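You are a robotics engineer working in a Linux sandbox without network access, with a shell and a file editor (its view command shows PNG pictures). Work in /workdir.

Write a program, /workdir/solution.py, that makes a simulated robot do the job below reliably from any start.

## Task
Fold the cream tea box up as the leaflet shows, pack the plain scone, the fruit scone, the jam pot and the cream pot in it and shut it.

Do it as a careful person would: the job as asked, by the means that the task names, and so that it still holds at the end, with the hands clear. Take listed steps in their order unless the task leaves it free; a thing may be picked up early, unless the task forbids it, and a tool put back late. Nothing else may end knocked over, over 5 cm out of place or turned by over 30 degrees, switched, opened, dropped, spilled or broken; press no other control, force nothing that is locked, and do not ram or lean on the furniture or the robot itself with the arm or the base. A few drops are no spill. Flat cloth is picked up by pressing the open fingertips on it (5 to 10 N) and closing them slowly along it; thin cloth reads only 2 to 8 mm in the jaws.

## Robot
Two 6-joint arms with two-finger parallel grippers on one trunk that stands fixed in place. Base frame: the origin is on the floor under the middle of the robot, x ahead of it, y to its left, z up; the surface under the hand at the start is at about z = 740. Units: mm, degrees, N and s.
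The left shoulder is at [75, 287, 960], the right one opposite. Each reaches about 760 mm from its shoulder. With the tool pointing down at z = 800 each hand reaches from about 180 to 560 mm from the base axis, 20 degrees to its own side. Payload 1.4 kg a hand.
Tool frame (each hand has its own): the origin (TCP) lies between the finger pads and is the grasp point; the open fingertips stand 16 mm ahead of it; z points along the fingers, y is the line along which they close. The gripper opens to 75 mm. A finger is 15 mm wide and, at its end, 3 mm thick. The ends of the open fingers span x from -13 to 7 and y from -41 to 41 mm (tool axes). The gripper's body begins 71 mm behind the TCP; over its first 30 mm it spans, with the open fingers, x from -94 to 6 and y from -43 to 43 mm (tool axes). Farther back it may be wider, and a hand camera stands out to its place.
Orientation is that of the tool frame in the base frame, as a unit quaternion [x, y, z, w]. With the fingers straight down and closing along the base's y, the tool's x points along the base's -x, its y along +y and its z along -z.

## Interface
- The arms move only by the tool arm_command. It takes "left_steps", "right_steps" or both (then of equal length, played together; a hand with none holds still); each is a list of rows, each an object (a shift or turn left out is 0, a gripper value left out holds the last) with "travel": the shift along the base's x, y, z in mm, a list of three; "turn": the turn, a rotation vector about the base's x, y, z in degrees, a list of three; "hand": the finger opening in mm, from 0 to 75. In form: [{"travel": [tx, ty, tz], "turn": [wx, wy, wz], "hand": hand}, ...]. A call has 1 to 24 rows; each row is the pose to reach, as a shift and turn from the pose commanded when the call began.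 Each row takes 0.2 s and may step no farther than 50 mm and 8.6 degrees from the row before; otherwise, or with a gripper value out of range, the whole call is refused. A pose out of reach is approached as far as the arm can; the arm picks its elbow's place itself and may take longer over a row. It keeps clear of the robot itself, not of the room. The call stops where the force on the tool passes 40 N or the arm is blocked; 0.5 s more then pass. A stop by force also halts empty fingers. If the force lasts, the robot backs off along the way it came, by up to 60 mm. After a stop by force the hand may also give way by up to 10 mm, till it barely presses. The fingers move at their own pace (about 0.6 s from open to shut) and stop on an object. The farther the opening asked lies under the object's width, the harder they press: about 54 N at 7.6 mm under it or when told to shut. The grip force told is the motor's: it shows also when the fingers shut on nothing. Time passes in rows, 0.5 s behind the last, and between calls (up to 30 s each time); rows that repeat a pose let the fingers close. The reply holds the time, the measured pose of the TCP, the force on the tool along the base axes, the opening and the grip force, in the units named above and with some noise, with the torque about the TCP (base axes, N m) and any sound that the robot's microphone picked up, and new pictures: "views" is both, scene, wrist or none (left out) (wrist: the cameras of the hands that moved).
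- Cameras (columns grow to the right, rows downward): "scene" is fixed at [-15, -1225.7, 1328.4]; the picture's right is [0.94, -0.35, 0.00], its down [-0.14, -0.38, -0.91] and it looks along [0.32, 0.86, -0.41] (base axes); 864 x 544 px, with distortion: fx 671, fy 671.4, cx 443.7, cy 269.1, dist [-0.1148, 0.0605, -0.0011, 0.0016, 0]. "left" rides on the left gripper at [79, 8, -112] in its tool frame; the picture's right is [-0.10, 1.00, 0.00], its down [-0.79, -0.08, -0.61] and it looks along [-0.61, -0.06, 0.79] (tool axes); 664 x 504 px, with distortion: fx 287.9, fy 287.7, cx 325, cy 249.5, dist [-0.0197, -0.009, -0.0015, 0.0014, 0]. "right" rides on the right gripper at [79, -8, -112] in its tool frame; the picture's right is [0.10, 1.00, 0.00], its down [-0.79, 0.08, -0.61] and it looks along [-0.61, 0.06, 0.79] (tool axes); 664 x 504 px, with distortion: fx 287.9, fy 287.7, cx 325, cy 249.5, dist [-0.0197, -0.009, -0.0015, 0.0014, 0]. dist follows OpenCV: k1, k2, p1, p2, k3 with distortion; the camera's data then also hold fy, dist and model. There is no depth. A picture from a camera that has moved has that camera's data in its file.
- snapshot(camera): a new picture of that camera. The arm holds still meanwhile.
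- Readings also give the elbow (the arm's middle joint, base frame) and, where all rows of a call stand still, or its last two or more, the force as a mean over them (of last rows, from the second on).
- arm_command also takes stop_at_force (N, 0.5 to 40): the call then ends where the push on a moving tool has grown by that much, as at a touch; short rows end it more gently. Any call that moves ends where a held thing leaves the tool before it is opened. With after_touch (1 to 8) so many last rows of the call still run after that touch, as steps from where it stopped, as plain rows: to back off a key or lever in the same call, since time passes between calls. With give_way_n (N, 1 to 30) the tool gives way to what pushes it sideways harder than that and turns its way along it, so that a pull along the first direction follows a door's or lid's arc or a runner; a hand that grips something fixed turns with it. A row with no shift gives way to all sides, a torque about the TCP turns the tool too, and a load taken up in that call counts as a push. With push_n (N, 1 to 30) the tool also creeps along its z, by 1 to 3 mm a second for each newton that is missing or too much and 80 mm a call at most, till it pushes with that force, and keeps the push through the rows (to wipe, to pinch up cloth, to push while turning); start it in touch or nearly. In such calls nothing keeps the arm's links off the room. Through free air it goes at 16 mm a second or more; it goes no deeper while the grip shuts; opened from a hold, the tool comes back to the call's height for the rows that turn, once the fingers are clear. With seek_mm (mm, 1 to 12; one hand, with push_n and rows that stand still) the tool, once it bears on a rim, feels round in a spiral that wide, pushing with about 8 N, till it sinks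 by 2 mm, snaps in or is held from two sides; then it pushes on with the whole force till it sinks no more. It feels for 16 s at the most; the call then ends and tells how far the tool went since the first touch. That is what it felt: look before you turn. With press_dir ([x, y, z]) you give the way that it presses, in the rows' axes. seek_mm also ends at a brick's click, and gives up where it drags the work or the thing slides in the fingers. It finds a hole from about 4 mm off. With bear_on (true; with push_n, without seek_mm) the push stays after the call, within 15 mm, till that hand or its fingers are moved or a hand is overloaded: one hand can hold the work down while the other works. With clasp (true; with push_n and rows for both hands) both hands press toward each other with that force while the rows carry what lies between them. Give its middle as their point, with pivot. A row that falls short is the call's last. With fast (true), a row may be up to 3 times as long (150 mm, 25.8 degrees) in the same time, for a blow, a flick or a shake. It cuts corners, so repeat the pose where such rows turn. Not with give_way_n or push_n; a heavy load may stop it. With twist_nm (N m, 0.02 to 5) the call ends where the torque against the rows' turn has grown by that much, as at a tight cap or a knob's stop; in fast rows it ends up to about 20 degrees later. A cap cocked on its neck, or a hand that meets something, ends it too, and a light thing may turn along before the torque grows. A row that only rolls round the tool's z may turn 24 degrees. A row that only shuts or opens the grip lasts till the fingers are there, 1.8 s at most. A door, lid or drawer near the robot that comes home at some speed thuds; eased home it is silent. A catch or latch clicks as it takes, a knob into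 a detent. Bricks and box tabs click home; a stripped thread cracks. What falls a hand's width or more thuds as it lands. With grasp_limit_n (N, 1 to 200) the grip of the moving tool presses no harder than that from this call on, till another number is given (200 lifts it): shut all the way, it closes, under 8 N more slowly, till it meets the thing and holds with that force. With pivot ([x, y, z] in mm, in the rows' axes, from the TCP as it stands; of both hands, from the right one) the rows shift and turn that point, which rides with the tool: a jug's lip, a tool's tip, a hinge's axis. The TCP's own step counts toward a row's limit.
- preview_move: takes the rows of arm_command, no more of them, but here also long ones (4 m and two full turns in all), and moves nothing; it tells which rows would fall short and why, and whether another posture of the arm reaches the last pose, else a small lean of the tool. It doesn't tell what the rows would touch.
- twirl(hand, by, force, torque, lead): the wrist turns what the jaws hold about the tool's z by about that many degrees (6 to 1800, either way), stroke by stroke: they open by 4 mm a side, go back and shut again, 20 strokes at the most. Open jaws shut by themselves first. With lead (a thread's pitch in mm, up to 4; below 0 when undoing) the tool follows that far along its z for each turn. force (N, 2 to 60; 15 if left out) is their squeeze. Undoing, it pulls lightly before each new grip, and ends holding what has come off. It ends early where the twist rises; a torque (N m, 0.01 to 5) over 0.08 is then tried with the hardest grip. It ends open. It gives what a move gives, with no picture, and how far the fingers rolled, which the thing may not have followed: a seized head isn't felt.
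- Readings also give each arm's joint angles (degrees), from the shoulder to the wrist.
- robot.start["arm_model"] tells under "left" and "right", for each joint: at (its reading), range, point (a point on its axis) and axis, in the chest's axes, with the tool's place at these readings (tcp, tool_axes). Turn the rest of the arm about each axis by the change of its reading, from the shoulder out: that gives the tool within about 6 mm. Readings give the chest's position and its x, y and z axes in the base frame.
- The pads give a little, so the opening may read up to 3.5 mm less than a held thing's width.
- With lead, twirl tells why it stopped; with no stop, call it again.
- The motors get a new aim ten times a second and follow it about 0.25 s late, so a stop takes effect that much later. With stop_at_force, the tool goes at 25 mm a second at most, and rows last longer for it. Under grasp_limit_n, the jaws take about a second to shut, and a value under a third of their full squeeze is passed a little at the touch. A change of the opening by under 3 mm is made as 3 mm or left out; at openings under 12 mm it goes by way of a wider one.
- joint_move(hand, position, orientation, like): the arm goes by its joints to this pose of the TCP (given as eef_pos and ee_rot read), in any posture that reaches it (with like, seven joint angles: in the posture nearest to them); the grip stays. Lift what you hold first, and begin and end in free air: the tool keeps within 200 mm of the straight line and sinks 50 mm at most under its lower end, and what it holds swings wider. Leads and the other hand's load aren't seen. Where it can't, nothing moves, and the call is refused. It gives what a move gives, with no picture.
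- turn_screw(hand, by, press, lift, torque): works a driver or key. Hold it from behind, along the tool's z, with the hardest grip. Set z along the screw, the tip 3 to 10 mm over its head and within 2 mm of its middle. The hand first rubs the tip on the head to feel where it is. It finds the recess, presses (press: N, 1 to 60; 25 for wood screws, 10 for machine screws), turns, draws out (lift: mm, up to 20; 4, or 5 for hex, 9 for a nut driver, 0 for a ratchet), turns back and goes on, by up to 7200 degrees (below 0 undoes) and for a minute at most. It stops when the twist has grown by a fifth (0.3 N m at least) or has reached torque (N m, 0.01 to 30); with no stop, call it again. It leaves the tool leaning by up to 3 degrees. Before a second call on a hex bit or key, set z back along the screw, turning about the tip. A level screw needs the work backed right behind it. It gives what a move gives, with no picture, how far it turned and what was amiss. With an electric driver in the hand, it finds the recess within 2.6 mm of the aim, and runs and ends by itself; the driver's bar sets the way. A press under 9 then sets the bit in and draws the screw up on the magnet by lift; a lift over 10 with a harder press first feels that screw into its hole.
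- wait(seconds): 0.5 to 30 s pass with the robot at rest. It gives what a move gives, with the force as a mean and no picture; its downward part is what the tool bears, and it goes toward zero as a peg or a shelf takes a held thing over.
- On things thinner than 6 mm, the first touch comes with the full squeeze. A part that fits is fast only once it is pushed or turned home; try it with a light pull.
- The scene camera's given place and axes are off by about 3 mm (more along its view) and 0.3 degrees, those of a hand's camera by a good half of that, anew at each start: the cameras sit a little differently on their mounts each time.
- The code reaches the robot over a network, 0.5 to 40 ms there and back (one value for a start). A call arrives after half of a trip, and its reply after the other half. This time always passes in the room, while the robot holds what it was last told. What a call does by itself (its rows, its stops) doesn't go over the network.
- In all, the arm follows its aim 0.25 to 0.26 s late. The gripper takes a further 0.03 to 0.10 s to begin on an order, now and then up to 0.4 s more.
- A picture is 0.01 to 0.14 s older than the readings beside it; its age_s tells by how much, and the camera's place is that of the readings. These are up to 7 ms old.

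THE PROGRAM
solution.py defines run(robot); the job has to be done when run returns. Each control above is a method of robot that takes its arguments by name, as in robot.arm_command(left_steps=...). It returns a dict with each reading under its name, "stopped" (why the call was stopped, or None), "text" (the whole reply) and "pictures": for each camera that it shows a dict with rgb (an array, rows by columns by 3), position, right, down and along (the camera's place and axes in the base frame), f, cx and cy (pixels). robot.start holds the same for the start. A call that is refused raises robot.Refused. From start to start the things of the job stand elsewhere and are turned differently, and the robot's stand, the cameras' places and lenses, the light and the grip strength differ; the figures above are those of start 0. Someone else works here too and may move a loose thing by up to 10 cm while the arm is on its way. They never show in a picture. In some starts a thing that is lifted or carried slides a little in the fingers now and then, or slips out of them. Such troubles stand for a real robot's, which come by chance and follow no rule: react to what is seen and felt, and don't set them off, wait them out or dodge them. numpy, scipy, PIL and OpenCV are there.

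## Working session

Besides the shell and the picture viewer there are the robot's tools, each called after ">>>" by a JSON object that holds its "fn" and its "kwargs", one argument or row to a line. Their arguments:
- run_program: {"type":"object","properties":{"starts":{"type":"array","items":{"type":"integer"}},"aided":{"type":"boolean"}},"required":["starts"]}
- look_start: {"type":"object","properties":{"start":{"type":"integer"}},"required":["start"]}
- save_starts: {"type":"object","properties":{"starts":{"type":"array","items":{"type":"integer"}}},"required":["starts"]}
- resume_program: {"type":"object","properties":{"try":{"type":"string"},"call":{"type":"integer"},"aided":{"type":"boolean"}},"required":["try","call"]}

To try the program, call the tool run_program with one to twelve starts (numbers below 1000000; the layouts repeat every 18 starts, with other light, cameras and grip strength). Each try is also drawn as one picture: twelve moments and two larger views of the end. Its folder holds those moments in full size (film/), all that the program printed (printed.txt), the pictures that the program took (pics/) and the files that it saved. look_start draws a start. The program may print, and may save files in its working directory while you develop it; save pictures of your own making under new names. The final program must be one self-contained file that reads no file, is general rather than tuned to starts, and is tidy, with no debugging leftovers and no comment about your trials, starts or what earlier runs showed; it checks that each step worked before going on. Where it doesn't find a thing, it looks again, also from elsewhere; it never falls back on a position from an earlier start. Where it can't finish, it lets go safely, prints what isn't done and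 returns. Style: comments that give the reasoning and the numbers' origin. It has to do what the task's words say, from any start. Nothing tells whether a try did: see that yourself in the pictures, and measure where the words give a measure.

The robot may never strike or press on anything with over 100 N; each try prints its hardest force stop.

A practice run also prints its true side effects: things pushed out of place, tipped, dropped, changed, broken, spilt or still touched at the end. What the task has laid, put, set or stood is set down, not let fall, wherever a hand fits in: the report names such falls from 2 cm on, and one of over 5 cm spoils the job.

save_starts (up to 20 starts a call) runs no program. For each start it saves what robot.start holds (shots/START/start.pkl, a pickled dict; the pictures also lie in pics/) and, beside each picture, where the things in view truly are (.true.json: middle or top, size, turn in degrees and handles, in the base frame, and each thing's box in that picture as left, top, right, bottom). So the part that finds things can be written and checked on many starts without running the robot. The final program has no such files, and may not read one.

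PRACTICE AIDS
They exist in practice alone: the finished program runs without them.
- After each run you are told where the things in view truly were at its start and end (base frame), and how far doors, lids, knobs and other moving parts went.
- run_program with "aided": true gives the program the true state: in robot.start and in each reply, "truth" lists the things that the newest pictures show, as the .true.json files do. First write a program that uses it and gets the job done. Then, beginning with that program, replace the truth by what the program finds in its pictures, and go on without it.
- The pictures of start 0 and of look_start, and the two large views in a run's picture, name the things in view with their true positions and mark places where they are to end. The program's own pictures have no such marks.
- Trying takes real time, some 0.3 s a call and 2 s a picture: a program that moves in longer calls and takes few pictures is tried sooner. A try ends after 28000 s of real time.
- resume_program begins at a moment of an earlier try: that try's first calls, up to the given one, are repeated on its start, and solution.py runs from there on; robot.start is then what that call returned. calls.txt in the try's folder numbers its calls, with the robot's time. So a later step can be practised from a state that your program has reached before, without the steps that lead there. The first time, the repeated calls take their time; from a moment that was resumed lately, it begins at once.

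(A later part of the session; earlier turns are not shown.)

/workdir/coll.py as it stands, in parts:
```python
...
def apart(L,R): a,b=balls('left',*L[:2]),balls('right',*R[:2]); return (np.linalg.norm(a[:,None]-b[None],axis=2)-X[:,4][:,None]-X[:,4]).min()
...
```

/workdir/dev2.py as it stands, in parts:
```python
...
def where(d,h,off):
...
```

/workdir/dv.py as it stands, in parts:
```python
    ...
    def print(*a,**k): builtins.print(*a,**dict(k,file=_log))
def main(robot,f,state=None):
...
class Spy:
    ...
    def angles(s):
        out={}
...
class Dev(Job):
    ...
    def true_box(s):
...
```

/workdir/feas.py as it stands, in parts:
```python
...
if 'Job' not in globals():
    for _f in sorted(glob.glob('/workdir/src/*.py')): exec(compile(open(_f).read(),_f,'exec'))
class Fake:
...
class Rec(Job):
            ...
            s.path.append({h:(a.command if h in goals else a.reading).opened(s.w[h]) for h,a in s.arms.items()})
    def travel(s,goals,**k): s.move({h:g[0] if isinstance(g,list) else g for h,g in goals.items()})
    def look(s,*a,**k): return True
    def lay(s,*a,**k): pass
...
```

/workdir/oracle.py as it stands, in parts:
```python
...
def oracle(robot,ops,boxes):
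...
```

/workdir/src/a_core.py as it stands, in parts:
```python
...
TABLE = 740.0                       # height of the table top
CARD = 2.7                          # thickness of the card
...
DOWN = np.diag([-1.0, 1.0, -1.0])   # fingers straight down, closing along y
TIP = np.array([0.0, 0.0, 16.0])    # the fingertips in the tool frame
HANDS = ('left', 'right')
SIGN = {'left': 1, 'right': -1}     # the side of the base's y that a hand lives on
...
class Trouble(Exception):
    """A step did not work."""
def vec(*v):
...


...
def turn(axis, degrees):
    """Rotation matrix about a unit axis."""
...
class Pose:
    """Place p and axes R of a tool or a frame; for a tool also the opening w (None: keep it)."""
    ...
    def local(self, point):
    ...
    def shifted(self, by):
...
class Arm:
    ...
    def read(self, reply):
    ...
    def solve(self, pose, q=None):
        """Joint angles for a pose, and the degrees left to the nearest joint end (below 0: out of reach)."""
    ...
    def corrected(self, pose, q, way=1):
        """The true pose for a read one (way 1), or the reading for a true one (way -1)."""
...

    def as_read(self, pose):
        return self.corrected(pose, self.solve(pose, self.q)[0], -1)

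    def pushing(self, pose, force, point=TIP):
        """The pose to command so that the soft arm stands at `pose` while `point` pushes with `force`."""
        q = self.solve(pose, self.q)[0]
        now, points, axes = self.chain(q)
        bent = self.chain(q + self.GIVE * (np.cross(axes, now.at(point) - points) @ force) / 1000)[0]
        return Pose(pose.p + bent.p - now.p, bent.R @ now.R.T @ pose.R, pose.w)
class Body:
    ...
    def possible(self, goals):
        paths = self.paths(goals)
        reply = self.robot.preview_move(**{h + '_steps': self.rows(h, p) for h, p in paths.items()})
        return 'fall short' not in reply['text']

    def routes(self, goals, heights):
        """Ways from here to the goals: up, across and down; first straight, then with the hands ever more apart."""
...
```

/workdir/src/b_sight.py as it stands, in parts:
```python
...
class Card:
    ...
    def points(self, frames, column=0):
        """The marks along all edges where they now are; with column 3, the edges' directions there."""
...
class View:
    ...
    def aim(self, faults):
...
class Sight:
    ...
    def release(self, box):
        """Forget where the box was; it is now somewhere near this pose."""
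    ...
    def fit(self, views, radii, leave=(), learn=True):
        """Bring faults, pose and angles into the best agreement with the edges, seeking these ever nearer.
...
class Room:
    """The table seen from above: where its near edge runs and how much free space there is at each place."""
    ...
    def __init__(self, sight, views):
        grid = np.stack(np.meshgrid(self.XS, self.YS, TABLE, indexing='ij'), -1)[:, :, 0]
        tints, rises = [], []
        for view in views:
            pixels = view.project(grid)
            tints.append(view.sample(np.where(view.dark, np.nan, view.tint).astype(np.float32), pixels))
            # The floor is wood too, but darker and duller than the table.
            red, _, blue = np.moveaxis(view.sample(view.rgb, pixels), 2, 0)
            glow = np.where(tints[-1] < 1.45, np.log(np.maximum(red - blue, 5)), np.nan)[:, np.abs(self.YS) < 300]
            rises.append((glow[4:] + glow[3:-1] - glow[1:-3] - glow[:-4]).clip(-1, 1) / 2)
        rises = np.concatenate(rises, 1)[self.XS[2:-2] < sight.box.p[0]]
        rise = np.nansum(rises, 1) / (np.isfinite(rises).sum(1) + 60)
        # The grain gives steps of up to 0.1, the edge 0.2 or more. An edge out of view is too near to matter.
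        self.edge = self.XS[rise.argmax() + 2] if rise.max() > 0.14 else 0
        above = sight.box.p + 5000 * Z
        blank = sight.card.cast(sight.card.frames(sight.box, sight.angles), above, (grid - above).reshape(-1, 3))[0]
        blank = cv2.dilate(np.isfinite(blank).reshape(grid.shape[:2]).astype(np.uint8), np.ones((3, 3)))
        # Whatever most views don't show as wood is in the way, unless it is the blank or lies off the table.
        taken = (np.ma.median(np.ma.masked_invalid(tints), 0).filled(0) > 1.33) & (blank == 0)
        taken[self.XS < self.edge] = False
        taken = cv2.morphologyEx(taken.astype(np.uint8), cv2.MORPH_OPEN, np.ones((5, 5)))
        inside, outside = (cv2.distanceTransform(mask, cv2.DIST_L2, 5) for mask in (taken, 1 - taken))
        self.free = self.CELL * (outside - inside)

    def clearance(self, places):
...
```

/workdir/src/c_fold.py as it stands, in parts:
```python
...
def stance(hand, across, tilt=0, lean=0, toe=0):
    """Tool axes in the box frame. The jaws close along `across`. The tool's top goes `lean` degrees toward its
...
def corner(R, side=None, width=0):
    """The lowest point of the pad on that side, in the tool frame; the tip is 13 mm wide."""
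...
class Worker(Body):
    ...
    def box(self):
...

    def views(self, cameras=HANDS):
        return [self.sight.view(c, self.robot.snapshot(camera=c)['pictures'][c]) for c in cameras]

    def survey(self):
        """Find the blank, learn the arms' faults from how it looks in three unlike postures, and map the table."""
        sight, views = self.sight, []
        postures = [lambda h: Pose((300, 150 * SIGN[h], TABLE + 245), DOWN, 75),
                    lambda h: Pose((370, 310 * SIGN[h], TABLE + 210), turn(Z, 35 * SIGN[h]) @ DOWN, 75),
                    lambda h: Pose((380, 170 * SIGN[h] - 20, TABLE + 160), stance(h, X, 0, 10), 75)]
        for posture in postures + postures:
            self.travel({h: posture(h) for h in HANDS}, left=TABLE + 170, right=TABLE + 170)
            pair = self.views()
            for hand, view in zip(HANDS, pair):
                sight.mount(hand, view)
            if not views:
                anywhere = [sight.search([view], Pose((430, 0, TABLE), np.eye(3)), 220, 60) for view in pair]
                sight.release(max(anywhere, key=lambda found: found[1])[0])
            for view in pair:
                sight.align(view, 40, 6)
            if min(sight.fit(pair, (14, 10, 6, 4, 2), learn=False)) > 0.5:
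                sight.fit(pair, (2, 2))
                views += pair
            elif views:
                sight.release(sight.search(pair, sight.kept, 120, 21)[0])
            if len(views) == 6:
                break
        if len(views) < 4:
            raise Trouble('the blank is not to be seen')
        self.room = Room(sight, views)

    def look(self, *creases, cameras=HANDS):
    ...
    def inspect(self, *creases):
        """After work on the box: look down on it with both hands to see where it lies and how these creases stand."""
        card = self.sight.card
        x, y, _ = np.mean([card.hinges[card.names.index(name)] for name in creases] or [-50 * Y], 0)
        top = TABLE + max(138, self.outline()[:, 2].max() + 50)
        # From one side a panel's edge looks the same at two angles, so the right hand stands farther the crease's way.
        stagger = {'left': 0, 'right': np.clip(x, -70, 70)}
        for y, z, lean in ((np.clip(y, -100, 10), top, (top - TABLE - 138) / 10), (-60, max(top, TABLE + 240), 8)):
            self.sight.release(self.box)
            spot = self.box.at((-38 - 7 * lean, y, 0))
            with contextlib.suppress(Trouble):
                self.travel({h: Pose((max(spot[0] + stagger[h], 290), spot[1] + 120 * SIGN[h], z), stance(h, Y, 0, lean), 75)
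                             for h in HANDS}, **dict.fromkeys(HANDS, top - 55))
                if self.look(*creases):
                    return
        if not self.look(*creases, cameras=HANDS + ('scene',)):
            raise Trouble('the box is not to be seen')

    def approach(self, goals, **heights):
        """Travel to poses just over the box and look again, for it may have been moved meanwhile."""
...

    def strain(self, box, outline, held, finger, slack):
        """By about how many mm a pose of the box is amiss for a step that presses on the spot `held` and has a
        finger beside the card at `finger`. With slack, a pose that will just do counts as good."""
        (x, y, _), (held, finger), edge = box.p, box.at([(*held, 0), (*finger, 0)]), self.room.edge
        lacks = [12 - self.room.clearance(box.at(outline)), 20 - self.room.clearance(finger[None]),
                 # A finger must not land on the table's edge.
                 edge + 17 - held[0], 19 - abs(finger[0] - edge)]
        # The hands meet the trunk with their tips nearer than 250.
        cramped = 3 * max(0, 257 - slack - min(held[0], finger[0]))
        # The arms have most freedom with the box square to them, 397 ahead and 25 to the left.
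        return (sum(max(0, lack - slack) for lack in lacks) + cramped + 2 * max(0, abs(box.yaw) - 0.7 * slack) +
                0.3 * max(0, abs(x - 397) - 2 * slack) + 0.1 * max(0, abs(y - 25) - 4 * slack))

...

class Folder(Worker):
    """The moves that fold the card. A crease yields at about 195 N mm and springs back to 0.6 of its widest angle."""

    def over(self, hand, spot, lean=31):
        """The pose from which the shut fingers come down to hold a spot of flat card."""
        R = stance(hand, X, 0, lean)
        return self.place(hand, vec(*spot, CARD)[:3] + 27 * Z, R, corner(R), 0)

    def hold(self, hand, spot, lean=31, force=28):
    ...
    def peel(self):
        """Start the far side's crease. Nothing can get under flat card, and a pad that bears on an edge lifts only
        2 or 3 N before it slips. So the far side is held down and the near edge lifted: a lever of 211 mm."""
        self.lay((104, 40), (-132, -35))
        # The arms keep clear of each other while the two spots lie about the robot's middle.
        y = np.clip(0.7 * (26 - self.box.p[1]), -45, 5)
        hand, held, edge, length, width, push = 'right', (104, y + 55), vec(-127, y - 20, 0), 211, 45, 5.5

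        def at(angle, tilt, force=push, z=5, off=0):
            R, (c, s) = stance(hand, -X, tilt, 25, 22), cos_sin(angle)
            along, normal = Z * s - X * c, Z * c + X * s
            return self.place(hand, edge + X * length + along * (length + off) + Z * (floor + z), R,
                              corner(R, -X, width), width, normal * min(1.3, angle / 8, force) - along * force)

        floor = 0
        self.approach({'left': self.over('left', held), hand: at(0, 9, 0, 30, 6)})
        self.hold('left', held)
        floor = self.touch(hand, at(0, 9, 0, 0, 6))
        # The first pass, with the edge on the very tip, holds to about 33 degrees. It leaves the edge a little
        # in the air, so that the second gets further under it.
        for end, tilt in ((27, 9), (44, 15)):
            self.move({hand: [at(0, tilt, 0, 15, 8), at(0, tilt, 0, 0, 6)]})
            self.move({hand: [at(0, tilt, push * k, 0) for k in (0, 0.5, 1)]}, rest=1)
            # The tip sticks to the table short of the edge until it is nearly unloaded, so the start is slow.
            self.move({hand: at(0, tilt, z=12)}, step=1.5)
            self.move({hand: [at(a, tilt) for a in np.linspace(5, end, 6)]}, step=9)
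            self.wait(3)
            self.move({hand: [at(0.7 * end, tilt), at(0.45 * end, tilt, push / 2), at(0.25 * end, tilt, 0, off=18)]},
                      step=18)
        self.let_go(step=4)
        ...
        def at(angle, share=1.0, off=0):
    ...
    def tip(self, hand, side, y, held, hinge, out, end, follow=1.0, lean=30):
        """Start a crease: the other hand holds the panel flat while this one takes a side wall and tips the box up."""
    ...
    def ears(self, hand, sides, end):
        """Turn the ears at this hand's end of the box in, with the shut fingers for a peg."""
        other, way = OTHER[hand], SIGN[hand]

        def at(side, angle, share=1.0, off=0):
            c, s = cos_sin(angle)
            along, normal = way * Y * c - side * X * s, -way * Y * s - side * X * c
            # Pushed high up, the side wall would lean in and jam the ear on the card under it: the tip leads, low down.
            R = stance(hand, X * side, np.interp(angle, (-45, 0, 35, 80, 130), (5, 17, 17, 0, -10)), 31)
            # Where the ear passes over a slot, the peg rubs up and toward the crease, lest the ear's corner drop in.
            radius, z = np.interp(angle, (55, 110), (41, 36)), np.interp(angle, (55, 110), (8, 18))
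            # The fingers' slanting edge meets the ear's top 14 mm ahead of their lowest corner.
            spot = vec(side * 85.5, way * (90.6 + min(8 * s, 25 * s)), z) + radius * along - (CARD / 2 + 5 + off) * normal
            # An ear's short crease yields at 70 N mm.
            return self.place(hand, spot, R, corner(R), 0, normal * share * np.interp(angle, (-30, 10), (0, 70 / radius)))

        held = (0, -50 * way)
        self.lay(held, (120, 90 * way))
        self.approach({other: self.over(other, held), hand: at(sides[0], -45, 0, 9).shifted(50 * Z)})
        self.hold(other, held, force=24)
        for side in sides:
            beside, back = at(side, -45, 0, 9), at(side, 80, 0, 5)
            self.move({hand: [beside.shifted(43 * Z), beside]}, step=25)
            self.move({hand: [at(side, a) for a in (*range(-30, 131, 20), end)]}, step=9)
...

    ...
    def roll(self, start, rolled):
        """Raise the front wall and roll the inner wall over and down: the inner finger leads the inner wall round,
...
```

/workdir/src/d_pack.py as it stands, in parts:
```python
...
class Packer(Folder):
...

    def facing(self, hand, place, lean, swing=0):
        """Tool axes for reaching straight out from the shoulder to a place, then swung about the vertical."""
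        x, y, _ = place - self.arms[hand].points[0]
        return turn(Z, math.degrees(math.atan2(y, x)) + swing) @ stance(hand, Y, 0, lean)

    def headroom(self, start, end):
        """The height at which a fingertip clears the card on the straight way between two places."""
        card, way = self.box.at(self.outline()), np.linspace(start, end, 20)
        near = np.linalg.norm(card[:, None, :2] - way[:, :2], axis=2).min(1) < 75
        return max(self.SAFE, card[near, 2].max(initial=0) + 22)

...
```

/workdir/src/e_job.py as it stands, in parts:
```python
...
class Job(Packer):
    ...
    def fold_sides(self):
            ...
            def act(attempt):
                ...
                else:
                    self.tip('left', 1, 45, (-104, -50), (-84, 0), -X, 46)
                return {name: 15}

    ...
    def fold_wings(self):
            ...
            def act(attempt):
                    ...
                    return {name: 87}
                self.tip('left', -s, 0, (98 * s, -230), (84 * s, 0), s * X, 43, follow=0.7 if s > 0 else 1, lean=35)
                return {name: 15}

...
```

```bash
cd /workdir; cat > ed.py <<'E'
def sub(f,a,b):
    f={'a':'src/a_core.py','b':'src/b_sight.py','c':'src/c_fold.py','d':'src/d_pack.py','e':'src/e_job.py'}.get(f,f); f='/workdir/'+f
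    s=open(f).read(); assert s.count(a)==1,(f,s.count(a),a); open(f,'w').write(s.replace(a,b))
def cut(f,a,z,b):
    "replace from a up to (not including) z"
    f={'a':'src/a_core.py','b':'src/b_sight.py','c':'src/c_fold.py','d':'src/d_pack.py','e':'src/e_job.py'}.get(f,f); f='/workdir/'+f
    s=open(f).read(); assert s.count(a)==1,(f,s.count(a),a); i=s.index(a); j=s.index(z,i+1) if z else len(s); open(f,'w').write(s[:i]+b+s[j:])
E
python3 - <<'E'
exec(open('/workdir/ed.py').read())
sub('a',"""    def as_read(self, pose):
        return self.corrected(pose, self.solve(pose, self.q)[0], -1)
""","""    def as_read(self, pose):
        q = self.solve(pose, self.q)[0]
        pose = self.corrected(pose, q, -1)
        # The arm is straight at an elbow reading of 14. Should it sag through that, it cannot be led back.
        if self.solve(pose, q)[0][2] < 25:
            raise Trouble(f'the {self.hand} arm does not reach so far')
        return pose
""")
sub('a',"""        paths = self.paths(goals)
        reply = self.robot.preview_move""","""        try:
            paths = self.paths(goals)
        except Trouble:
            return False
        reply = self.robot.preview_move""")
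cut('b',"            glow = np.where(tints[-1] < 1.45","        above = sight.box.p","""            glow = np.where(tints[-1] < 1.45, np.log(np.maximum(red - blue, 5)), np.nan)[:, np.abs(self.YS) < 450]
            rises.append(np.mean([np.roll(glow, -i, 0) - np.roll(glow, i, 0) for i in (1, 2, 3)], 0).clip(-0.5, 0.5))
        rises = np.concatenate(rises, 1)[3:np.searchsorted(self.XS, sight.box.p[0])]
        rise = np.nansum(rises, 1) / (np.isfinite(rises).sum(1) + 60)
        # The grain gives steps of up to 0.07, the edge 0.25 or more. An edge out of view is too near to matter.
        self.edge = self.XS[rise.argmax() + 3] if rise.max() > 0.14 else 0
""")
sub('c',"""        self.room = Room(sight, views)
""","""        # The faults are better known now than when the first of these pictures were taken.
        for view in views:
            view.own[:] = 0
            view.aim(sight.faults)
        sight.fit(views, (6, 4, 2), learn=False)
        self.room = Room(sight, views)
""")
cut('d',"    def facing(","    def headroom","")
sub('c',"""    def views(self, cameras=HANDS):""",'''    def facing(self, hand, place, lean, swing=0):
        """Tool axes for reaching straight out from the shoulder to a place, then swung about the vertical."""
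        x, y, _ = place - self.arms[hand].points[0]
        return turn(Z, math.degrees(math.atan2(y, x)) + swing) @ stance(hand, Y, 0, lean)

    def span(self, hand, place):
        """How far out from the arm's upright first axis a place lies."""
        return np.linalg.norm((place - self.arms[hand].points[0])[:2])

    def views(self, cameras=HANDS):''')
cut('c',"        for y, z, lean in ((np.clip(y, -100, 10), top","                if self.look(*creases):","""        for y, z, lean in ((np.clip(y, -100, 10), top, (top - TABLE - 138) / 10), (-60, max(top, TABLE + 240), 8)):
            self.sight.release(self.box)
            goals = {}
            for h in HANDS:
                # For each degree that it leans, a hand stands 7 mm farther back to see the same.
                spot = self.box.at((-38, y, 0)) + (stagger[h], 120 * SIGN[h], z - TABLE)
                back = max(7 * lean, self.span(h, spot) - 420)
                goals[h] = Pose((max(spot[0] - back, 290), *spot[1:]), stance(h, Y, 0, back / 7), 75)
            with contextlib.suppress(Trouble):
                self.travel(goals, **dict.fromkeys(HANDS, top - 55))
""")
cut('c',"    def strain(","class Folder(",'''    def lay(self, held, *fingers):
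        """Slide the box, if need be, to where a step has room that presses on the spot `held` and works at `fingers`."""
        outline, edge, middle = self.outline()[::4], self.room.edge, Pose((390, 40, TABLE + 25), DOWN)
        # Reach goes by the readings, which may lie a centimetre or so from where the pictures put the hands.
        bias = np.mean([arm.as_read(middle).p for arm in self.arms.values()], 0) - middle.p

        def strain(box, slack):
            """By about how many mm this pose of the box is amiss. With slack, one that will just do counts as good."""
            spots = box.at([(*spot, 0) for spot in (held, *fingers)])
            (x, y, _), xs = box.p + bias, spots[:, 0] + bias[0]
            lacks = [(2, 15 - self.room.clearance(box.at(outline))), (1, 20 - self.room.clearance(spots)),
                     # The holding finger needs 20 mm of table beyond it for a lever.
                     (1, edge + 23 - spots[0, 0]),
                     # With its tips nearer than 247 a hand meets the trunk, and beyond 530 the arm is at full stretch.
                     (2, 254 - xs.min()), (2, xs.max() - 523)]
            # The arms have most freedom with the box square to them, 386 ahead and 42 to the left.
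            return (sum(weight * max(0, lack - slack) for weight, lack in lacks) + max(0, abs(box.yaw) - 0.7 * slack) +
                    0.3 * max(0, abs(x - 386) - 4 * slack) + 0.3 * max(0, abs(y - 42) - 5 * slack))

        goal = min((Pose((x, y, TABLE), turn(Z, yaw)) for x in range(344, 446, 3) for y in range(-70, 130, 6) for yaw in (0, -4)),
                   key=lambda box: strain(box, 0))
        for _ in range(4):
            if strain(self.box, 7) < strain(goal, 7) + 3:
                return
            self.slide(goal)
            self.inspect()

    def slide(self, goal):
        """Draw the box to a pose with the shut fingers of both hands pressed on it, well apart."""
        # While the front wall lies flat, the left hand can press on that to stay on its own side.
        front = self.angles['front wall'] < 3 and self.box.p[1] < -20
        spots = {'left': vec(-10, 150 if front else 40, CARD), 'right': vec(-10, -205, CARD)}
        here, there, point, drag = {}, {}, {}, {}
        for h, spot in spots.items():
            start, end = self.box.at(spot), goal.at(spot)
            # At a lean of 10 the tips stand right under the wrist's axis, and neither dig in nor lift when dragged.
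            R = self.facing(h, (start + end) / 2, np.interp(self.span(h, start), (450, 560), (10, 24)))
            point[h], drag[h] = corner(R), 3 * (end - start) / max(10, np.linalg.norm(end - start))
            here[h], there[h] = (Pose(place - R @ point[h], R, 0) for place in (start, end))
        self.approach({h: here[h].shifted(25 * Z) for h in HANDS})
        self.move({h: [here[h], arm.pushing(here[h], -8 * Z, point[h])] for h, arm in self.arms.items()})
        for _ in range(5):
            self.move({h: arm.pushing(there[h], drag[h] - 8 * Z, point[h]) for h, arm in self.arms.items()}, step=9, rest=1)
            lags = {h: (there[h].at(point[h]) - arm.pose.at(point[h])) * (1, 1, 0) for h, arm in self.arms.items()}
            if max(map(np.linalg.norm, lags.values())) < 2.5:
                break
            # A hand trails by 4 mm for each newton that it has to pull.
            drag = {h: drag[h] + lags[h] / 4 for h in HANDS}
        self.move({h: arm.pose for h, arm in self.arms.items()})
        self.rise(*HANDS)
        self.sight.release(goal)


''')
sub('c',"self.lay((104, 40), (-132, -35))","self.lay((96, 40), (-132, -35))")
sub('c',"'right', (104, y + 55), vec","'right', (98, y + 55), vec")
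sub('c',"for end, tilt in ((27, 9), (44, 15)):","for end, tilt in ((27, 9), (44, 13)):")
sub('c',"self.move({hand: [at(0, tilt, 0, 15, 8), at(0, tilt, 0, 0, 6)]})","self.move({hand: [at(0, tilt, 0, 15, 7), at(0, tilt, 0, 0, 6)]})")
sub('c',"self.lay(held, (120, 90 * way))","self.lay(held, (132, 110 * way), (-120, 110 * way))")
sub('e',"self.tip('left', 1, 45, (-104, -50), (-84, 0), -X, 46)","self.tip('left', 1, 45, (-97, -50), (-84, 0), -X, 46)")
sub('e',"(98 * s, -230)","(93 * s, -230)")
sub('feas.py',"def travel(s","def span(s,h,p): return 0\n    def travel(s")
E
python3 feas.py peel,tipN,tipRW,tipLW "380,42,0 425,42,0 375,80,-4"
cat > solution.py <<'E'
def run(robot):
    exec(open('/workdir/oracle.py').read(),globals())
    def f(d):
        d.survey(); x0=d.spy.pose().p[0]
        mv=d.move
        def move(goals,**k):
            mv(goals,**k)
            if sys._getframe(1).f_code.co_name=='slide':
                t=d.true_box(); print('    ',*[f'{h[0]}{t.local(a.pose.at(TIP))} F{a.force}' for h,a in d.arms.items()],t.p[:2],round(t.yaw,1))
        d.move=move
        d.lay((96,40),(-132,-35)); d.lay((-97,-50)); d.lay((0,-55),(132,60))
        d.slide(Pose(d.box.p+(8,0,0),d.box.R)); d.inspect()
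        if x0<345: oracle(robot,['peel','earsF','earsB','swN'],[(x,80,-4) for x in (365,370,375,380,385)])
    main(robot,f)
E
```

```text
       (380,42,0)        (425,42,0)        (375,80,-4)      
peel    56/21/83          51/66/64          53/15/83        
tipN    14/63/89          15/99/72          15/51/89        
tipRW   99/71/88          99/99/71          99/41/89        
tipLW   99/73/77          99/99/56/6l4@10   99/74/79        
```

>>> {"fn": "run_program", "kwargs": {
  "starts": [110,115,113],
  "aided": true
}}

```text
start 110: the program ran to its end; ended at 87 s after 86 calls; force stops 0; side effects: none; picture: runs/082_start110/film.png
truly, at the start (base frame, mm): cream tea box middle [458.0, 111.0, 741.0], turned 142.0 degrees; plain scone middle [541.0, 491.0, 760.0], turned 151.0 degrees; cream tea box inside top [457.0, 109.0, 743.0], turned 142.0 degrees; fruit scone middle [620.0, 447.0, 760.0], turned -169.0 degrees; jam pot middle [561.0, -283.0, 760.0], turned 177.0 degrees; cream pot middle [555.0, -373.0, 759.0], turned 177.0 degrees; cream tea box right side middle [374.0, 175.0, 741.0], turned to 0.0 degrees (shut 90.0, open 0.0); cream tea box right front ear middle [443.0, 264.0, 741.0], turned to 0.0 degrees (shut 90.0, open 0.0); cream tea box right back ear middle [307.0, 88.0, 741.0], turned to 0.0 degrees (shut 90.0, open 0.0); cream tea box front wall middle [525.0, 198.0, 741.0], turned to -0.0 degrees (shut 90.0, open 0.0); cream tea box wall top middle [541.0, 218.0, 741.0], turned to -0.0 degrees (shut 90.0, open 0.0); cream tea box back wall middle [390.0, 23.0, 741.0], turned to -0.0 degrees (shut 90.0, open 0.0); cream tea box inner wall middle [556.0, 237.0, 741.0], turned to 0.0 degrees (shut 90.0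, open 0.0); cream tea box right lid wing middle [247.0, -4.0, 741.0], turned to 0.0 degrees (shut 90.0, open 0.0); cream tea box left side middle [541.0, 46.0, 741.0], turned to 0.0 degrees (shut 90.0, open 0.0); cream tea box lid middle [325.0, -60.0, 741.0], turned to -0.0 degrees (shut 90.0, open 0.0)
truly, at the end (base frame, mm): cream tea box middle [404.0, 50.0, 741.0], turned 178.0 degrees; plain scone middle [541.0, 491.0, 760.0], turned 151.0 degrees; cream tea box inside top [404.0, 48.0, 743.0], turned 178.0 degrees; fruit scone middle [620.0, 447.0, 760.0], turned -169.0 degrees; jam pot middle [561.0, -284.0, 760.0], turned 177.0 degrees; cream pot middle [556.0, -374.0, 759.0], turned 177.0 degrees; cream tea box front wall middle [408.0, 161.0, 742.0], turned to 0.1 degrees (shut 90.0, open 0.0); cream tea box lid middle [396.0, -166.0, 741.0], turned to -0.0 degrees (shut 90.0, open 0.0); cream tea box back wall middle [400.0, -61.0, 741.0], turned to -0.0 degrees (shut 90.0, open 0.0); cream tea box wall top middle [409.0, 186.0, 742.0], turned to -0.0 degrees (shut 90.0, open 0.0); cream tea box right front ear middle [303.0, 167.0, 742.0], turned to 0.0 degrees (shut 90.0, open 0.0); cream tea box right lid wing middle [300.0, -165.0, 742.0], turned to 0.4 degrees (shut 90.0, open 0.0); cream tea box inner wall middle [410.0, 210.0, 742.0], turned to -0.0 degrees (shut 90.0, open 0.0); cream tea box right side middle [299.0, 54.0, 742.0], turned to 0.6 degrees (shut 90.0, open 0.0); cream tea box right back ear middle [295.0, -56.0, 742.0], turned to 0.7 degrees (shut 90.0, open 0.0); cream tea box left lid wing middle [492.0, -173.0, 742.0], turned to 0.9 degrees (shut 90.0, open 0.0)
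truly, parts that move: cream tea box right side turns from 90 (shut) to 0 (open) degrees: 0 at the start, 0 to 0.6 on the way, 0.6 at the end; cream tea box right front ear turns from 90 (shut) to 0 (open) degrees: 0 at the start, 0 to 0 on the way, 0 at the end; cream tea box right back ear turns from 90 (shut) to 0 (open) degrees: 0 at the start, 0 to 0.7 on the way, 0.7 at the end; cream tea box front wall turns from 90 (shut) to 0 (open) degrees: -0 at the start, -0 to 0.5 on the way, 0.1 at the end; cream tea box wall top turns from 90 (shut) to 0 (open) degrees: -0 at the start, -0 to -0 on the way, -0 at the end; cream tea box back wall turns from 90 (shut) to 0 (open) degrees: -0 at the start, -0 to -0 on the way, -0 at the end; cream tea box inner wall turns from 90 (shut) to 0 (open) degrees: 0 at the start, 0 to 0 on the way, -0 at the end; cream tea box right lid wing turns from 90 (shut) to 0 (open) degrees: 0 at the start, 0 to 0.4 on the way, 0.4 at the end
done

start 115: the program ran to its end; ended at 108 s after 147 calls; force stops 0; side effects: none; picture: runs/082_start115/film.png
truly, at the start (base frame, mm): cream tea box middle [340.0, 103.0, 741.0], turned 167.0 degrees; plain scone middle [405.0, 417.0, 760.0], turned -111.0 degrees; cream tea box inside top [340.0, 102.0, 743.0], turned 167.0 degrees; fruit scone middle [437.0, 501.0, 760.0], turned -71.0 degrees; jam pot middle [389.0, -357.0, 760.0], turned -66.0 degrees; cream pot middle [472.0, -321.0, 759.0], turned -66.0 degrees; cream tea box lid middle [290.0, -107.0, 741.0], turned to 0.0 degrees (shut 90.0, open 0.0); cream tea box left lid wing middle [383.0, -132.0, 741.0], turned to 0.0 degrees (shut 90.0, open 0.0); cream tea box back wall middle [314.0, -5.0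, 741.0], turned to -0.0 degrees (shut 90.0, open 0.0); cream tea box lid flap middle [266.0, -205.0, 741.0], turned to 0.0 degrees (shut 90.0, open 0.0); cream tea box left back ear middle [417.0, -28.0, 741.0], turned to 0.0 degrees (shut 90.0, open 0.0); cream tea box right lid wing middle [196.0, -88.0, 741.0], turned to 0.0 degrees (shut 90.0, open 0.0); cream tea box front wall middle [366.0, 211.0, 741.0], turned to -0.0 degrees (shut 90.0, open 0.0); cream tea box wall top middle [372.0, 235.0, 741.0], turned to 0.0 degrees (shut 90.0, open 0.0); cream tea box inner wall middle [378.0, 259.0, 741.0], turned to 0.0 degrees (shut 90.0, open 0.0); cream tea box right front ear middle [264.0, 238.0, 741.0], turned to -0.0 degrees (shut 90.0, open 0.0)
truly, at the end (base frame, mm): cream tea box middle [384.0, 71.0, 741.0], turned 178.0 degrees; plain scone middle [405.0, 417.0, 760.0], turned -111.0 degrees; cream tea box inside top [383.0, 69.0, 743.0], turned 178.0 degrees; fruit scone middle [437.0, 501.0, 760.0], turned -71.0 degrees; jam pot middle [389.0, -357.0, 760.0], turned -66.0 degrees; cream pot middle [472.0, -321.0, 759.0], turned -66.0 degrees; cream tea box front wall middle [388.0, 182.0, 742.0], turned to 0.1 degrees (shut 90.0, open 0.0); cream tea box wall top middle [389.0, 206.0, 742.0], turned to -0.0 degrees (shut 90.0, open 0.0); cream tea box inner wall middle [390.0, 231.0, 742.0], turned to -0.0 degrees (shut 90.0, open 0.0); cream tea box right front ear middle [283.0, 188.0, 742.0], turned to 0.0 degrees (shut 90.0, open 0.0); cream tea box lid flap middle [370.0, -246.0, 742.0], turned to 0.3 degrees (shut 90.0, open 0.0); cream tea box right side middle [278.0, 75.0, 742.0], turned to 0.2 degrees (shut 90.0, open 0.0); cream tea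 box lid middle [374.0, -145.0, 741.0], turned to 0.0 degrees (shut 90.0, open 0.0); cream tea box left front ear middle [494.0, 179.0, 742.0], turned to 0.0 degrees (shut 90.0, open 0.0); cream tea box left side middle [489.0, 66.0, 742.0], turned to 0.3 degrees (shut 90.0, open 0.0); cream tea box left lid wing middle [470.0, -152.0, 742.0], turned to 0.5 degrees (shut 90.0, open 0.0)
truly, parts that move: cream tea box lid turns from 90 (shut) to 0 (open) degrees: 0 at the start, 0 to 0 on the way, 0 at the end; cream tea box left lid wing turns from 90 (shut) to 0 (open) degrees: 0 at the start, 0 to 0.5 on the way, 0.5 at the end; cream tea box back wall turns from 90 (shut) to 0 (open) degrees: -0 at the start, -0 to -0 on the way, -0 at the end; cream tea box lid flap turns from 90 (shut) to 0 (open) degrees: 0 at the start, 0 to 0.4 on the way, 0.3 at the end; cream tea box left back ear turns from 90 (shut) to 0 (open) degrees: 0 at the start, 0 to 0.4 on the way, 0.4 at the end; cream tea box right lid wing turns from 90 (shut) to 0 (open) degrees: 0 at the start, 0 to 0.3 on the way, 0.3 at the end; cream tea box front wall turns from 90 (shut) to 0 (open) degrees: -0 at the start, -0 to 0.2 on the way, 0.1 at the end; cream tea box wall top turns from 90 (shut) to 0 (open) degrees: 0 at the start, 0 to 0 on the way, -0 at the end
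done

start 113: the program ran to its end; ended at 70 s after 69 calls; force stops 0; side effects: none; picture: runs/082_start113/film.png
truly, at the start (base frame, mm): cream tea box middle [485.0, -126.0, 741.0], turned -176.0 degrees; plain scone middle [474.0, 262.0, 760.0], turned 147.0 degrees; cream tea box inside top [485.0, -128.0, 743.0], turned -176.0 degrees; fruit scone middle [550.0, 213.0, 760.0], turned -173.0 degrees; jam pot middle [330.0, -477.0, 760.0], turned -113.0 degrees; cream pot middle [413.0, -512.0, 759.0], turned -113.0 degrees; cream tea box right back ear middle [387.0, -242.0, 741.0], turned to 0.0 degrees (shut 90.0, open 0.0); cream tea box right side middle [379.0, -133.0, 741.0], turned to 0.0 degrees (shut 90.0, open 0.0); cream tea box right lid wing middle [403.0, -351.0, 741.0], turned to 0.0 degrees (shut 90.0, open 0.0); cream tea box back wall middle [492.0, -237.0, 741.0], turned to -0.0 degrees (shut 90.0, open 0.0); scone tray middle [512.0, 237.0, 745.0], turned -123.0 degrees; cream tea box right front ear middle [372.0, -20.0, 741.0], turned to -0.0 degrees (shut 90.0, open 0.0); cream tea box lid middle [498.0, -342.0, 741.0], turned to 0.0 degrees (shut 90.0, open 0.0); cream tea box front wall middle [478.0, -15.0, 741.0], turned to -0.0 degrees (shut 90.0, open 0.0); preserves tray middle [372.0, -494.0, 745.0], turned -113.0 degrees; cream tea box left back ear middle [597.0, -229.0, 741.0], turned to 0.0 degrees (shut 90.0, open 0.0)
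truly, at the end (base frame, mm): cream tea box middle [395.0, 2.0, 742.0], turned -180.0 degrees; plain scone middle [474.0, 262.0, 760.0], turned 147.0 degrees; cream tea box inside top [395.0, 0.0, 743.0], turned -180.0 degrees; fruit scone middle [550.0, 213.0, 760.0], turned -173.0 degrees; jam pot middle [330.0, -477.0, 760.0], turned -113.0 degrees; cream pot middle [413.0, -512.0, 759.0], turned -113.0 degrees; cream tea box front wall middle [395.0, 112.0, 742.0], turned to 0.1 degrees (shut 90.0, open 0.0); cream tea box lid middle [396.0, -215.0, 741.0], turned to 0.0 degrees (shut 90.0, open 0.0); cream tea box back wall middle [396.0, -109.0, 742.0], turned to -0.0 degrees (shut 90.0, open 0.0); cream tea box wall top middle [395.0, 137.0, 742.0], turned to -0.2 degrees (shut 90.0, open 0.0); cream tea box right lid wing middle [300.0, -218.0, 742.0], turned to 0.5 degrees (shut 90.0, open 0.0); cream tea box right front ear middle [289.0, 114.0, 742.0], turned to 0.0 degrees (shut 90.0, open 0.0); cream tea box right back ear middle [290.0, -109.0, 742.0], turned to 0.1 degrees (shut 90.0, open 0.0); cream tea box inner wall middle [395.0, 162.0, 742.0], turned to 0.3 degrees (shut 90.0, open 0.0); cream tea box right side middle [290.0, 1.0, 742.0], turned to 0.1 degrees (shut 90.0, open 0.0); cream tea box left lid wing middle [492.0, -217.0, 742.0], turned to 0.8 degrees (shut 90.0, open 0.0)
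truly, parts that move: cream tea box right back ear turns from 90 (shut) to 0 (open) degrees: 0 at the start, 0 to 0.1 on the way, 0.1 at the end; cream tea box right side turns from 90 (shut) to 0 (open) degrees: 0 at the start, 0 to 0.2 on the way, 0.1 at the end; cream tea box right lid wing turns from 90 (shut) to 0 (open) degrees: 0 at the start, 0 to 0.5 on the way, 0.5 at the end; cream tea box back wall turns from 90 (shut) to 0 (open) degrees: -0 at the start, -0.1 to -0 on the way, -0 at the end; cream tea box right front ear turns from 90 (shut) to 0 (open) degrees: -0 at the start, -0 to -0 on the way, 0 at the end; cream tea box lid turns from 90 (shut) to 0 (open) degrees: 0 at the start, -0.1 to 0.1 on the way, 0 at the end; cream tea box front wall turns from 90 (shut) to 0 (open) degrees: -0 at the start, -0.1 to 0.1 on the way, 0.1 at the end; cream tea box left back ear turns from 90 (shut) to 0 (open) degrees: 0 at the start, 0 to 0 on the way, 0 at the end
done
```

```bash
cd /workdir; for s in 110 113 115; do echo "== $s"; grep -v "approach\|preview_move" runs/082_start$s/log.txt | sed 's/  */ /g; s/\[ /[/g' | cut -c1-130 | head -48; done; tail -5 runs/082_start115/log.txt
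```

```text
== 110
12 survey box[442.2 115. ] -36.8 err[0. 0.] 0.0 edge 291 [0.2 -1.4 2.9] [-0.1 -0.2 1. ]
12 12s SLIDE [377. 56.]
 l[-4.6 39.8 2. ] F[2.8 -0.2 12.2] r[-8.4 -200.9 3.5] F[-1.3 -2.2 15.4] [442.2 115. ] -36.8
 l[-22.1 13.9 4.1] F[6.6 0.8 11.1] r[26.2 -212.9 3.2] F[-3.4 3.9 11.1] [404.9 72.4] -18.3
 l[-29.3 12.3 2.2] F[6. 0.5 13.6] r[27.3 -214.5 3.6] F[-2.6 5.4 10.3] [398.9 69.3] -15.4
 l[-31.1 12.1 1.9] F[6.2 -1.3 13.6] r[29. -215.5 3.5] F[-5.9 3.3 10.6] [397.9 69.3] -14.9
 l[-30.6 13.6 2. ] F[8.9 -3.1 14.7] r[31.7 -214.4 3.8] F[-7.1 2.3 9.4] [396.9 68.3] -14.9
 l[-30.9 14.3 1.8] F[4.4 -2.2 17.9] r[32.4 -214.5 3.7] F[-5.5 2.1 9.4] [396.9 68.3] -14.9
 l[-24.4 13.8 4.5] F[-0.7 2. 10.1] r[30.8 -213.2 4.1] F[-0.4 0.4 6.6] [396.9 68.3] -14.9
28 30s inspect [86 85] box[396.6 69.2] -14.4 err[-0.3 -0.1] -0.1
28 30s SLIDE [377. 56.]
 l[-5.5 38.7 2.6] F[-2.5 1.1 14.9] r[-5.3 -201.9 3. ] F[-0.1 -0.3 12.3] [396.9 69.3] -14.3
 l[-13.4 32.6 3.1] F[4.2 3.2 12. ] r[4.3 -205.5 2.7] F[-5.5 2.6 11.7] [392. 61.2] -10.7
 l[-18. 31.2 1.8] F[6.4 1. 14.2] r[14.1 -207.9 3.5] F[-6.6 1.3 9.1] [388.1 58.2] -7.2
 l[-19.1 31.5 1.7] F[7.7 0.8 15. ] r[14.1 -207.4 3.6] F[-3.2 0.4 9.1] [388.1 58.2] -7.2
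 l[-19.4 31.4 1.6] F[8. 1.9 15.1] r[13.9 -207.1 3.4] F[-4. -0.4 10.8] [388.1 58.2] -7.2
 l[-19.6 31.6 1.5] F[8.2 0.1 14.7] r[13.2 -206.2 3.5] F[-4.4 -1.2 10.5] [388.1 58.2] -7.2
 l[-13.3 32.1 4. ] F[-1.5 1.6 9.6] r[12.3 -206.3 4.5] F[-3. -0.2 0.9] [388.1 58.2] -7.2
44 46s inspect [88 77] box[387.5 58.8] -7.3 err[-0.7 0.6] -0.1 LW=3/1
44 46s SLIDE [413. 86.]
 l[-6. 40.3 2.5] F[-0.2 0. 13.2] r[-7. -201.3 3.1] F[-1.8 -0.2 13. ] [388.1 58.2] -7.2
 l[-3.8 45.9 2.3] F[-2.3 -3.4 11.1] r[6. -195. 2.7] F[-1. -1.8 10.2] [404.8 74.4] -3.7
 l[-3.4 46.4 2.7] F[-4.1 -1.6 11.2] r[38.8 -177.6 5.9] F[0.9 0.9 0.4] [409.8 78.5] -2.6
 l[-3.3 46.1 2.6] F[-5.2 -1.2 13.1] r[19.4 -186.6 2.3] F[6.7 3.2 9. ] [409.8 78.5] -2.6
 l[-2.2 45.6 2.7] F[-3.6 -1.5 12.7] r[13.1 -192.3 0.8] F[8.3 4.8 13.2] [408.8 78.5] -3.1
 l[-2.3 46.6 2.8] F[-0.8 -2.7 12.4] r[9.4 -193.4 0.4] F[7.5 2.9 12.6] [408.8 77.5] -3.1
 l[-3.1 45.3 3.3] F[-2.4 0.5 5.5] r[14.6 -190.2 4. ] F[1.7 1.1 4.1] [408.8 77.5] -3.1
60 63s inspect [88 78] box[409.3 78.6] -3.3 err[0.5 1.1] -0.1
60 63s SLIDE [374. 44.]
 l[-3.7 38.6 2.6] F[3. -1. 11.8] r[-5.1 -201.2 3. ] F[0.1 0. 9.9] [408.8 77.5] -3.1
 l[-12.9 27.1 2.7] F[3.6 3.2 11.7] r[-9.6 -210.1 2.7] F[1.5 3.9 10.9] [390.1 58.2] -2.0
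 l[-16.1 25.9 2.9] F[4.3 3.9 11.3] r[-12.1 -211.6 2.5] F[3.7 4.8 12.4] [385.2 53.1] -1.4
 l[-12.5 27.1 3.9] F[-3.8 2.6 6.3] r[-9.3 -208.2 3.9] F[-2.8 -0.8 5.4] [385.2 53.1] -1.4
73 76s inspect [90 83] box[383.5 54. ] -2.0 err[-1.7 0.9] -0.5
73 76s SLIDE [391. 54.]
 l[-6.9 38.4 2.5] F[2.3 -1.7 15.8] r[-8.5 -202. 3.1] F[-0.7 0.4 9.4] [385.2 53.1] -1.4
 l[-4.4 40.1 2.1] F[-6.8 1.3 14.9] r[-6.5 -203. 2.8] F[-4. 0. 11.1] [385.2 53.1] -1.4
 l[-2.6 39.2 2.6] F[-5.3 1.8 12.5] r[-1.3 -201.5 3.8] F[-2.9 -0.3 7. ] [389.2 53.2] -1.4
 l[-4.1 38.4 3.3] F[0.1 -0.2 9. ] r[-2.4 -201.5 4.5] F[0.2 -0.1 0.9] [389.2 53.2] -1.4
86 87s inspect [87 74] box[388.5 53.9] -1.6 err[-0.7 0.8] -0.2 RS=-3/1
== 113
12 survey box[481.2 -118.2] 4.7 err[0. 0.] 0.0 edge 249 [-1.5 -0.1 2.1] [1.3 0.2 -0.5]
12 13s SLIDE [383. 8.]
 l[-5.6 147.3 2.4] F[2.2 0.1 14.3] r[-4.1 -204.5 2.6] F[2.3 0.5 12.5] [481.2 -118.2] 4.7
 l[-18.7 176.3 3.7] F[2.3 -4.8 11.4] r[-23.1 -172.7 3.2] F[5.1 -3.4 14.3] [410.2 -29.8] 1.8
 l[-21.3 178.8 2.1] F[3.4 -6.4 15.7] r[-28.2 -171.9 2.2] F[6.7 -3.4 13.4] [402. -23.] 1.3
 l[-15.8 174.9 4.9] F[-2.5 0.7 8.6] r[-21.9 -171.6 4.2] F[-0.6 -1.1 5.6] [402. -23.] 1.3
25 30s inspect [89 83] box[403.4 -23.7] 0.6 err[1.3 -0.8] -0.7
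25 30s SLIDE [383. 8.]
 l[-0.7 147.8 3.1] F[-1. -0.8 12.4] r[-4.1 -204.7 3.4] F[0.2 -0.1 11.4] [401. -23.] 1.3
 l[-5.3 153.2 2.6] F[2. -3.9 14.6] r[-8. -197.7 3.2] F[4. -6.3 12.8] [390.6 -4.2] 0.7
 l[-7.9 155.6 1.9] F[2.7 -5.1 13.8] r[-9.6 -197.7 3.2] F[4.9 -3.8 14.8] [388.6 -1.3] 0.7
 l[-7.3 154.6 2.2] F[2.7 -3.6 14.4] r[-9.8 -198. 3.1] F[2.2 -6.6 14.8] [387.5 0.7] 0.7
 l[-3.2 151.2 4.2] F[-1.2 1.4 6.5] r[-6.3 -199.6 4.5] F[2.1 -0.2 4.8] [387.5 0.7] 0.7
39 42s inspect [91 87] box[389. 0.8] 0.2 err[1.4 0.1] -0.5 LW=3/1
39 42s SLIDE [380. 14.]
 l[-3.1 37.1 2.7] F[1.7 -1.9 14.5] r[-4.8 -203.5 3.3] F[0.5 -0.2 12.5] [387.5 0.7] 0.7
 l[-5.7 41.7 2.4] F[2.6 -4. 13.9] r[-7.7 -199.6 3.1] F[3.7 -4.9 10.7] [385.4 3.7] 0.7
 l[-7.2 43.6 1.7] F[3.3 -4.3 13.3] r[-8.2 -199.1 3.3] F[2.5 -5.1 12.9] [383.4 5.6] 0.7
 l[-7.9 44.1 1.5] F[2.8 -4.3 14.7] r[-8.2 -198.4 3.4] F[3.1 -4. 11. ] [382.4 7.6] 0.7
 l[-3.6 39.8 4.1] F[2.4 -1.8 9.4] r[-6.2 -199.6 4.2] F[2. 0.5 3.1] [382.4 7.6] 0.7
53 56s inspect [92 86] box[383.9 8.1] 0.2 err[1.6 0.5] -0.5
53 56s SLIDE [392. 8.]
 l[-4. 37.5 2.7] F[2.1 -1.4 14.1] r[-4.3 -203.1 3.3] F[-0.3 0.3 13. ] [382.4 7.6] 0.7
 l[-0.7 40. 2.7] F[-2.3 0. 12. ] r[-2.5 -203.4 3.4] F[-2.1 0.6 11.6] [382.4 7.6] 0.7
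 l[1.1 38.8 3. ] F[-3.9 1.4 12.3] r[-2.2 -202.9 3.6] F[-7.2 -2. 11.1] [385.4 7.7] 1.3
 l[1.5 37.5 3.3] F[-2.7 1.3 16.7] r[0.6 -202.6 3.9] F[-3.4 -0.5 11.3] [388.4 7.7] 1.3
 l[1.2 36.7 3.4] F[-4.9 3.2 11. ] r[0.5 -203.3 3.6] F[-0.9 0.9 9.6] [388.4 7.7] 1.3
 l[0.8 36.4 3.2] F[-5. 3.8 11.2] r[-0.2 -202.4 3.5] F[-0.4 -0.2 10.6] [388.4 7.7] 1.3
 l[-0.5 36.1 4. ] F[-2.7 2.3 2.9] r[-0.5 -202.4 4.1] F[-2.5 -1.3 3.5] [388.4 7.7] 1.3
69 70s inspect [89 86] box[391.1 7.3] 0.9 err[2.7 -0.5] -0.3
== 115
12 survey box[330.2 104.3] -13.1 err[0. 0.] 0.0 edge 0 [0.6 0.9 -2.8] [-1.4 2.5 -1. ]
12 11s SLIDE [377. 68.]
 l[-5.8 39.4 3.5] F[1.8 -1.6 17.7] r[-8. -200.7 3.2] F[0.7 1.7 10.3] [330.2 104.3] -13.1
 l[-1.1 34.1 2.7] F[-5.3 4.8 12.9] r[22. -212.5 2.5] F[-5.4 0.4 6.5] [361.3 81.5] -8.4
 l[29.8 11.7 6. ] F[-0.7 0.6 0.4] r[23.7 -211.6 3. ] F[-3.8 -0.1 6.4] [375.3 75.5] -8.9
 l[10.1 20.2 1.9] F[5.5 -3.5 10.8] r[22.3 -210.4 2.8] F[0.1 -0.1 7.1] [373.3 76.5] -8.4
 l[1.2 24.9 1. ] F[5.5 -4.8 13.2] r[22.2 -209.5 2.7] F[2.2 -0.5 7.5] [366.3 80.5] -7.2
 l[1.7 25.7 0.6] F[5.7 -5.4 14.9] r[21.8 -209.7 2.5] F[0.3 -0.3 8.6] [366.3 80.5] -7.2
 l[7.2 22.5 3.4] F[-1.2 1.6 8.5] r[22.8 -209.4 3.2] F[1.9 0.3 3.6] [366.3 80.5] -7.2
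28 30s inspect [86 88] box[363.5 80.1] -6.7 err[-1.7 -0.6] 0.5
28 30s SLIDE [377. 68.]
 l[-6.3 37.6 3.1] F[2.4 0.1 16.2] r[-6.3 -202.9 2.8] F[0.1 -0.5 8.4] [365.3 80.5] -7.2
 l[-4.5 36.2 3. ] F[-0.5 2.3 13.6] r[-0.4 -207.4 2.7] F[-4.5 1. 8.4] [371.3 75.5] -5.5
 l[4.5 27.5 4.2] F[-3.6 3.5 5.1] r[4.6 -207.1 3.1] F[-2.1 0.6 6.3] [381.4 69.6] -5.5
 l[2.7 27.5 3.2] F[0.2 0.8 8.8] r[3.6 -205.8 2.7] F[-1. -1.9 10.1] [381.4 69.6] -5.5
 l[-0.1 28.6 2.5] F[4.9 -3.2 11.8] r[2.4 -204.7 2.6] F[1.8 -0.5 11.5] [381.4 69.6] -5.5
 l[-3.9 32. 1.3] F[6. -4. 12.6] r[1. -203.8 2.5] F[4.3 0. 11.4] [379.4 69.6] -4.9
 l[2.4 29.9 3.7] F[-2.3 1.3 7.1] r[2.6 -204.6 3.4] F[1.8 -0.2 4.3] [379.4 69.6] -4.9
44 46s inspect [81 80] box[378.4 70.6] -4.8 err[-1. -0.] 0.1 RS=-3/0
44 46s SLIDE [359. 74.]
 l[-5.5 38.4 2.5] F[1.4 -1.3 16.9] r[-6.6 -201.7 2.9] F[0.4 0.7 7.4] [379.4 70.6] -4.9
 l[-12.9 37.6 1.9] F[7.7 -1.3 13.8] r[-8.5 -200.2 2.7] F[0.6 -1.5 9.8] [379.4 70.6] -4.9
 l[-17.8 37.4 1.3] F[6.7 0. 15.4] r[-8.1 -199.8 2.6] F[0.6 0.6 10.9] [376.4 70.5] -4.3
 l[-21.8 38. 1.1] F[8.2 -1.1 16.1] r[-8.1 -199.4 2.7] F[0. 0.1 10. ] [371.4 71.5] -3.2
 l[-21.5 38.3 1. ] F[8.1 -2.3 18.7] r[-7.6 -200.2 2.5] F[1.3 -0.3 10.7] [371.4 71.5] -3.2
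 l[-21.4 38.2 1.2] F[8.7 -2.2 18. ] r[-7.4 -200.1 2.4] F[-3.1 -1.2 10.8] [371.4 71.5] -3.2
 l[-14.4 36.9 3.7] F[1.7 0.1 11.2] r[-7.6 -200.2 3. ] F[0.8 0.2 6.6] [371.4 71.5] -3.2
60 62s inspect [87 77] box[368.6 73.1] -3.1 err[-2.8 0.4] 0.1
60 62s SLIDE [359. 74.]
 l[-8.1 38.5 2.8] F[-1.1 0.6 15.5] r[-8.2 -200.9 2.7] F[0.7 1.1 11.3] [371.4 72.5] -3.2
 l[-13.3 38.2 2.2] F[6.2 -0.4 13. ] r[-8. -200.8 2.7] F[-2.9 -0.3 11.1] [371.4 72.5] -3.2
 l[-14.6 38.5 1.6] F[7.4 -1. 13.9] r[-7.7 -200.8 2.8] F[-2. -0.2 10.8] [371.4 72.5] -3.2
 l[-14.1 38.2 1.2] F[5.9 1.1 16.9] r[-6.2 -200.9 3. ] F[-1.4 0.4 9.3] [370.4 72.5] -3.2
 l[-14.8 38.2 1.2] F[6.2 2.1 17.1] r[-6.2 -200.8 2.9] F[-4.2 -1.1 9.3] [370.4 72.5] -3.2
 l[-15.1 38.1 1. ] F[6.8 1. 16.4] r[-6. -200.9 3.1] F[-3.5 -0.9 9.3] [370.4 72.5] -3.2
 l[-7.9 37.5 4. ] F[1.8 0.3 9.4] r[-6.8 -200.1 4. ] F[-0.9 -0.5 2. ] [370.4 72.5] -3.2
76 78s inspect [87 81] box[367.9 73. ] -3.1 err[-2.4 0.3] 0.1 RS=-4/0 LW=3/0
76 78s SLIDE [359. 74.]
 l[-7.1 37.8 2.8] F[0.4 -0.9 15. ] r[-7.4 -200.6 2.6] F[2.2 1.6 12.8] [370.4 72.5] -3.2
 l[-12.4 38.1 1.9] F[4.9 -0.5 15.4] r[-6.9 -200.7 2.6] F[-2.4 0.3 10.9] [370.4 72.5] -3.2
 l[-13.8 38.3 1.2] F[5.3 0.1 15.9] r[-6.4 -200.9 2.8] F[-0.3 1.5 12. ] [370.4 72.5] -3.2
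 l[-14.3 38.2 1. ] F[6.4 -0.3 14.2] r[-6.1 -201.1 2.9] F[0. 2.2 11.6] [370.4 72.5] -3.2
 l[-14.6 37.6 1.2] F[8.3 0.4 14.3] r[-6.1 -201. 3. ] F[-1.2 1. 10.4] [370.4 72.5] -3.2
 l[-15. 37.7 1.4] F[9. 0.3 15. ] r[-6.6 -200.7 3.3] F[-3.5 0. 7.7] [369.4 72.5] -2.6
 l[-8.1 37.1 3.6] F[-1.5 3.4 9.2] r[-7.7 -200.4 3.8] F[-1.7 0. 2. ] [369.4 72.5] -2.6
92 92s inspect [89 81] box[366.9 73.4] -2.7 err[-2.5 0.8] -0.1 RS=-4/0
92 92s SLIDE [375. 73.]
 l[-7.6 37.7 2.6] F[1.4 -0.8 15.1] r[-9.1 -201. 2.5] F[2.2 1. 13.7] [369.4 72.5] -2.6
       (365,80,-4)     (370,80,-4)     (375,80,-4)     (380,80,-4)     (385,80,-4)    
peel   r20-20arm13     r20-20arm17     r19-20arm5      r19-20arm9      r19-20arm12    
earsF  .               .               .               .               .              
earsB  l0-4arm3        l0-4arm3        l0-2arm3        l0-4arm43       l0-4arm33      
swN    .               .               .               .               .              
```

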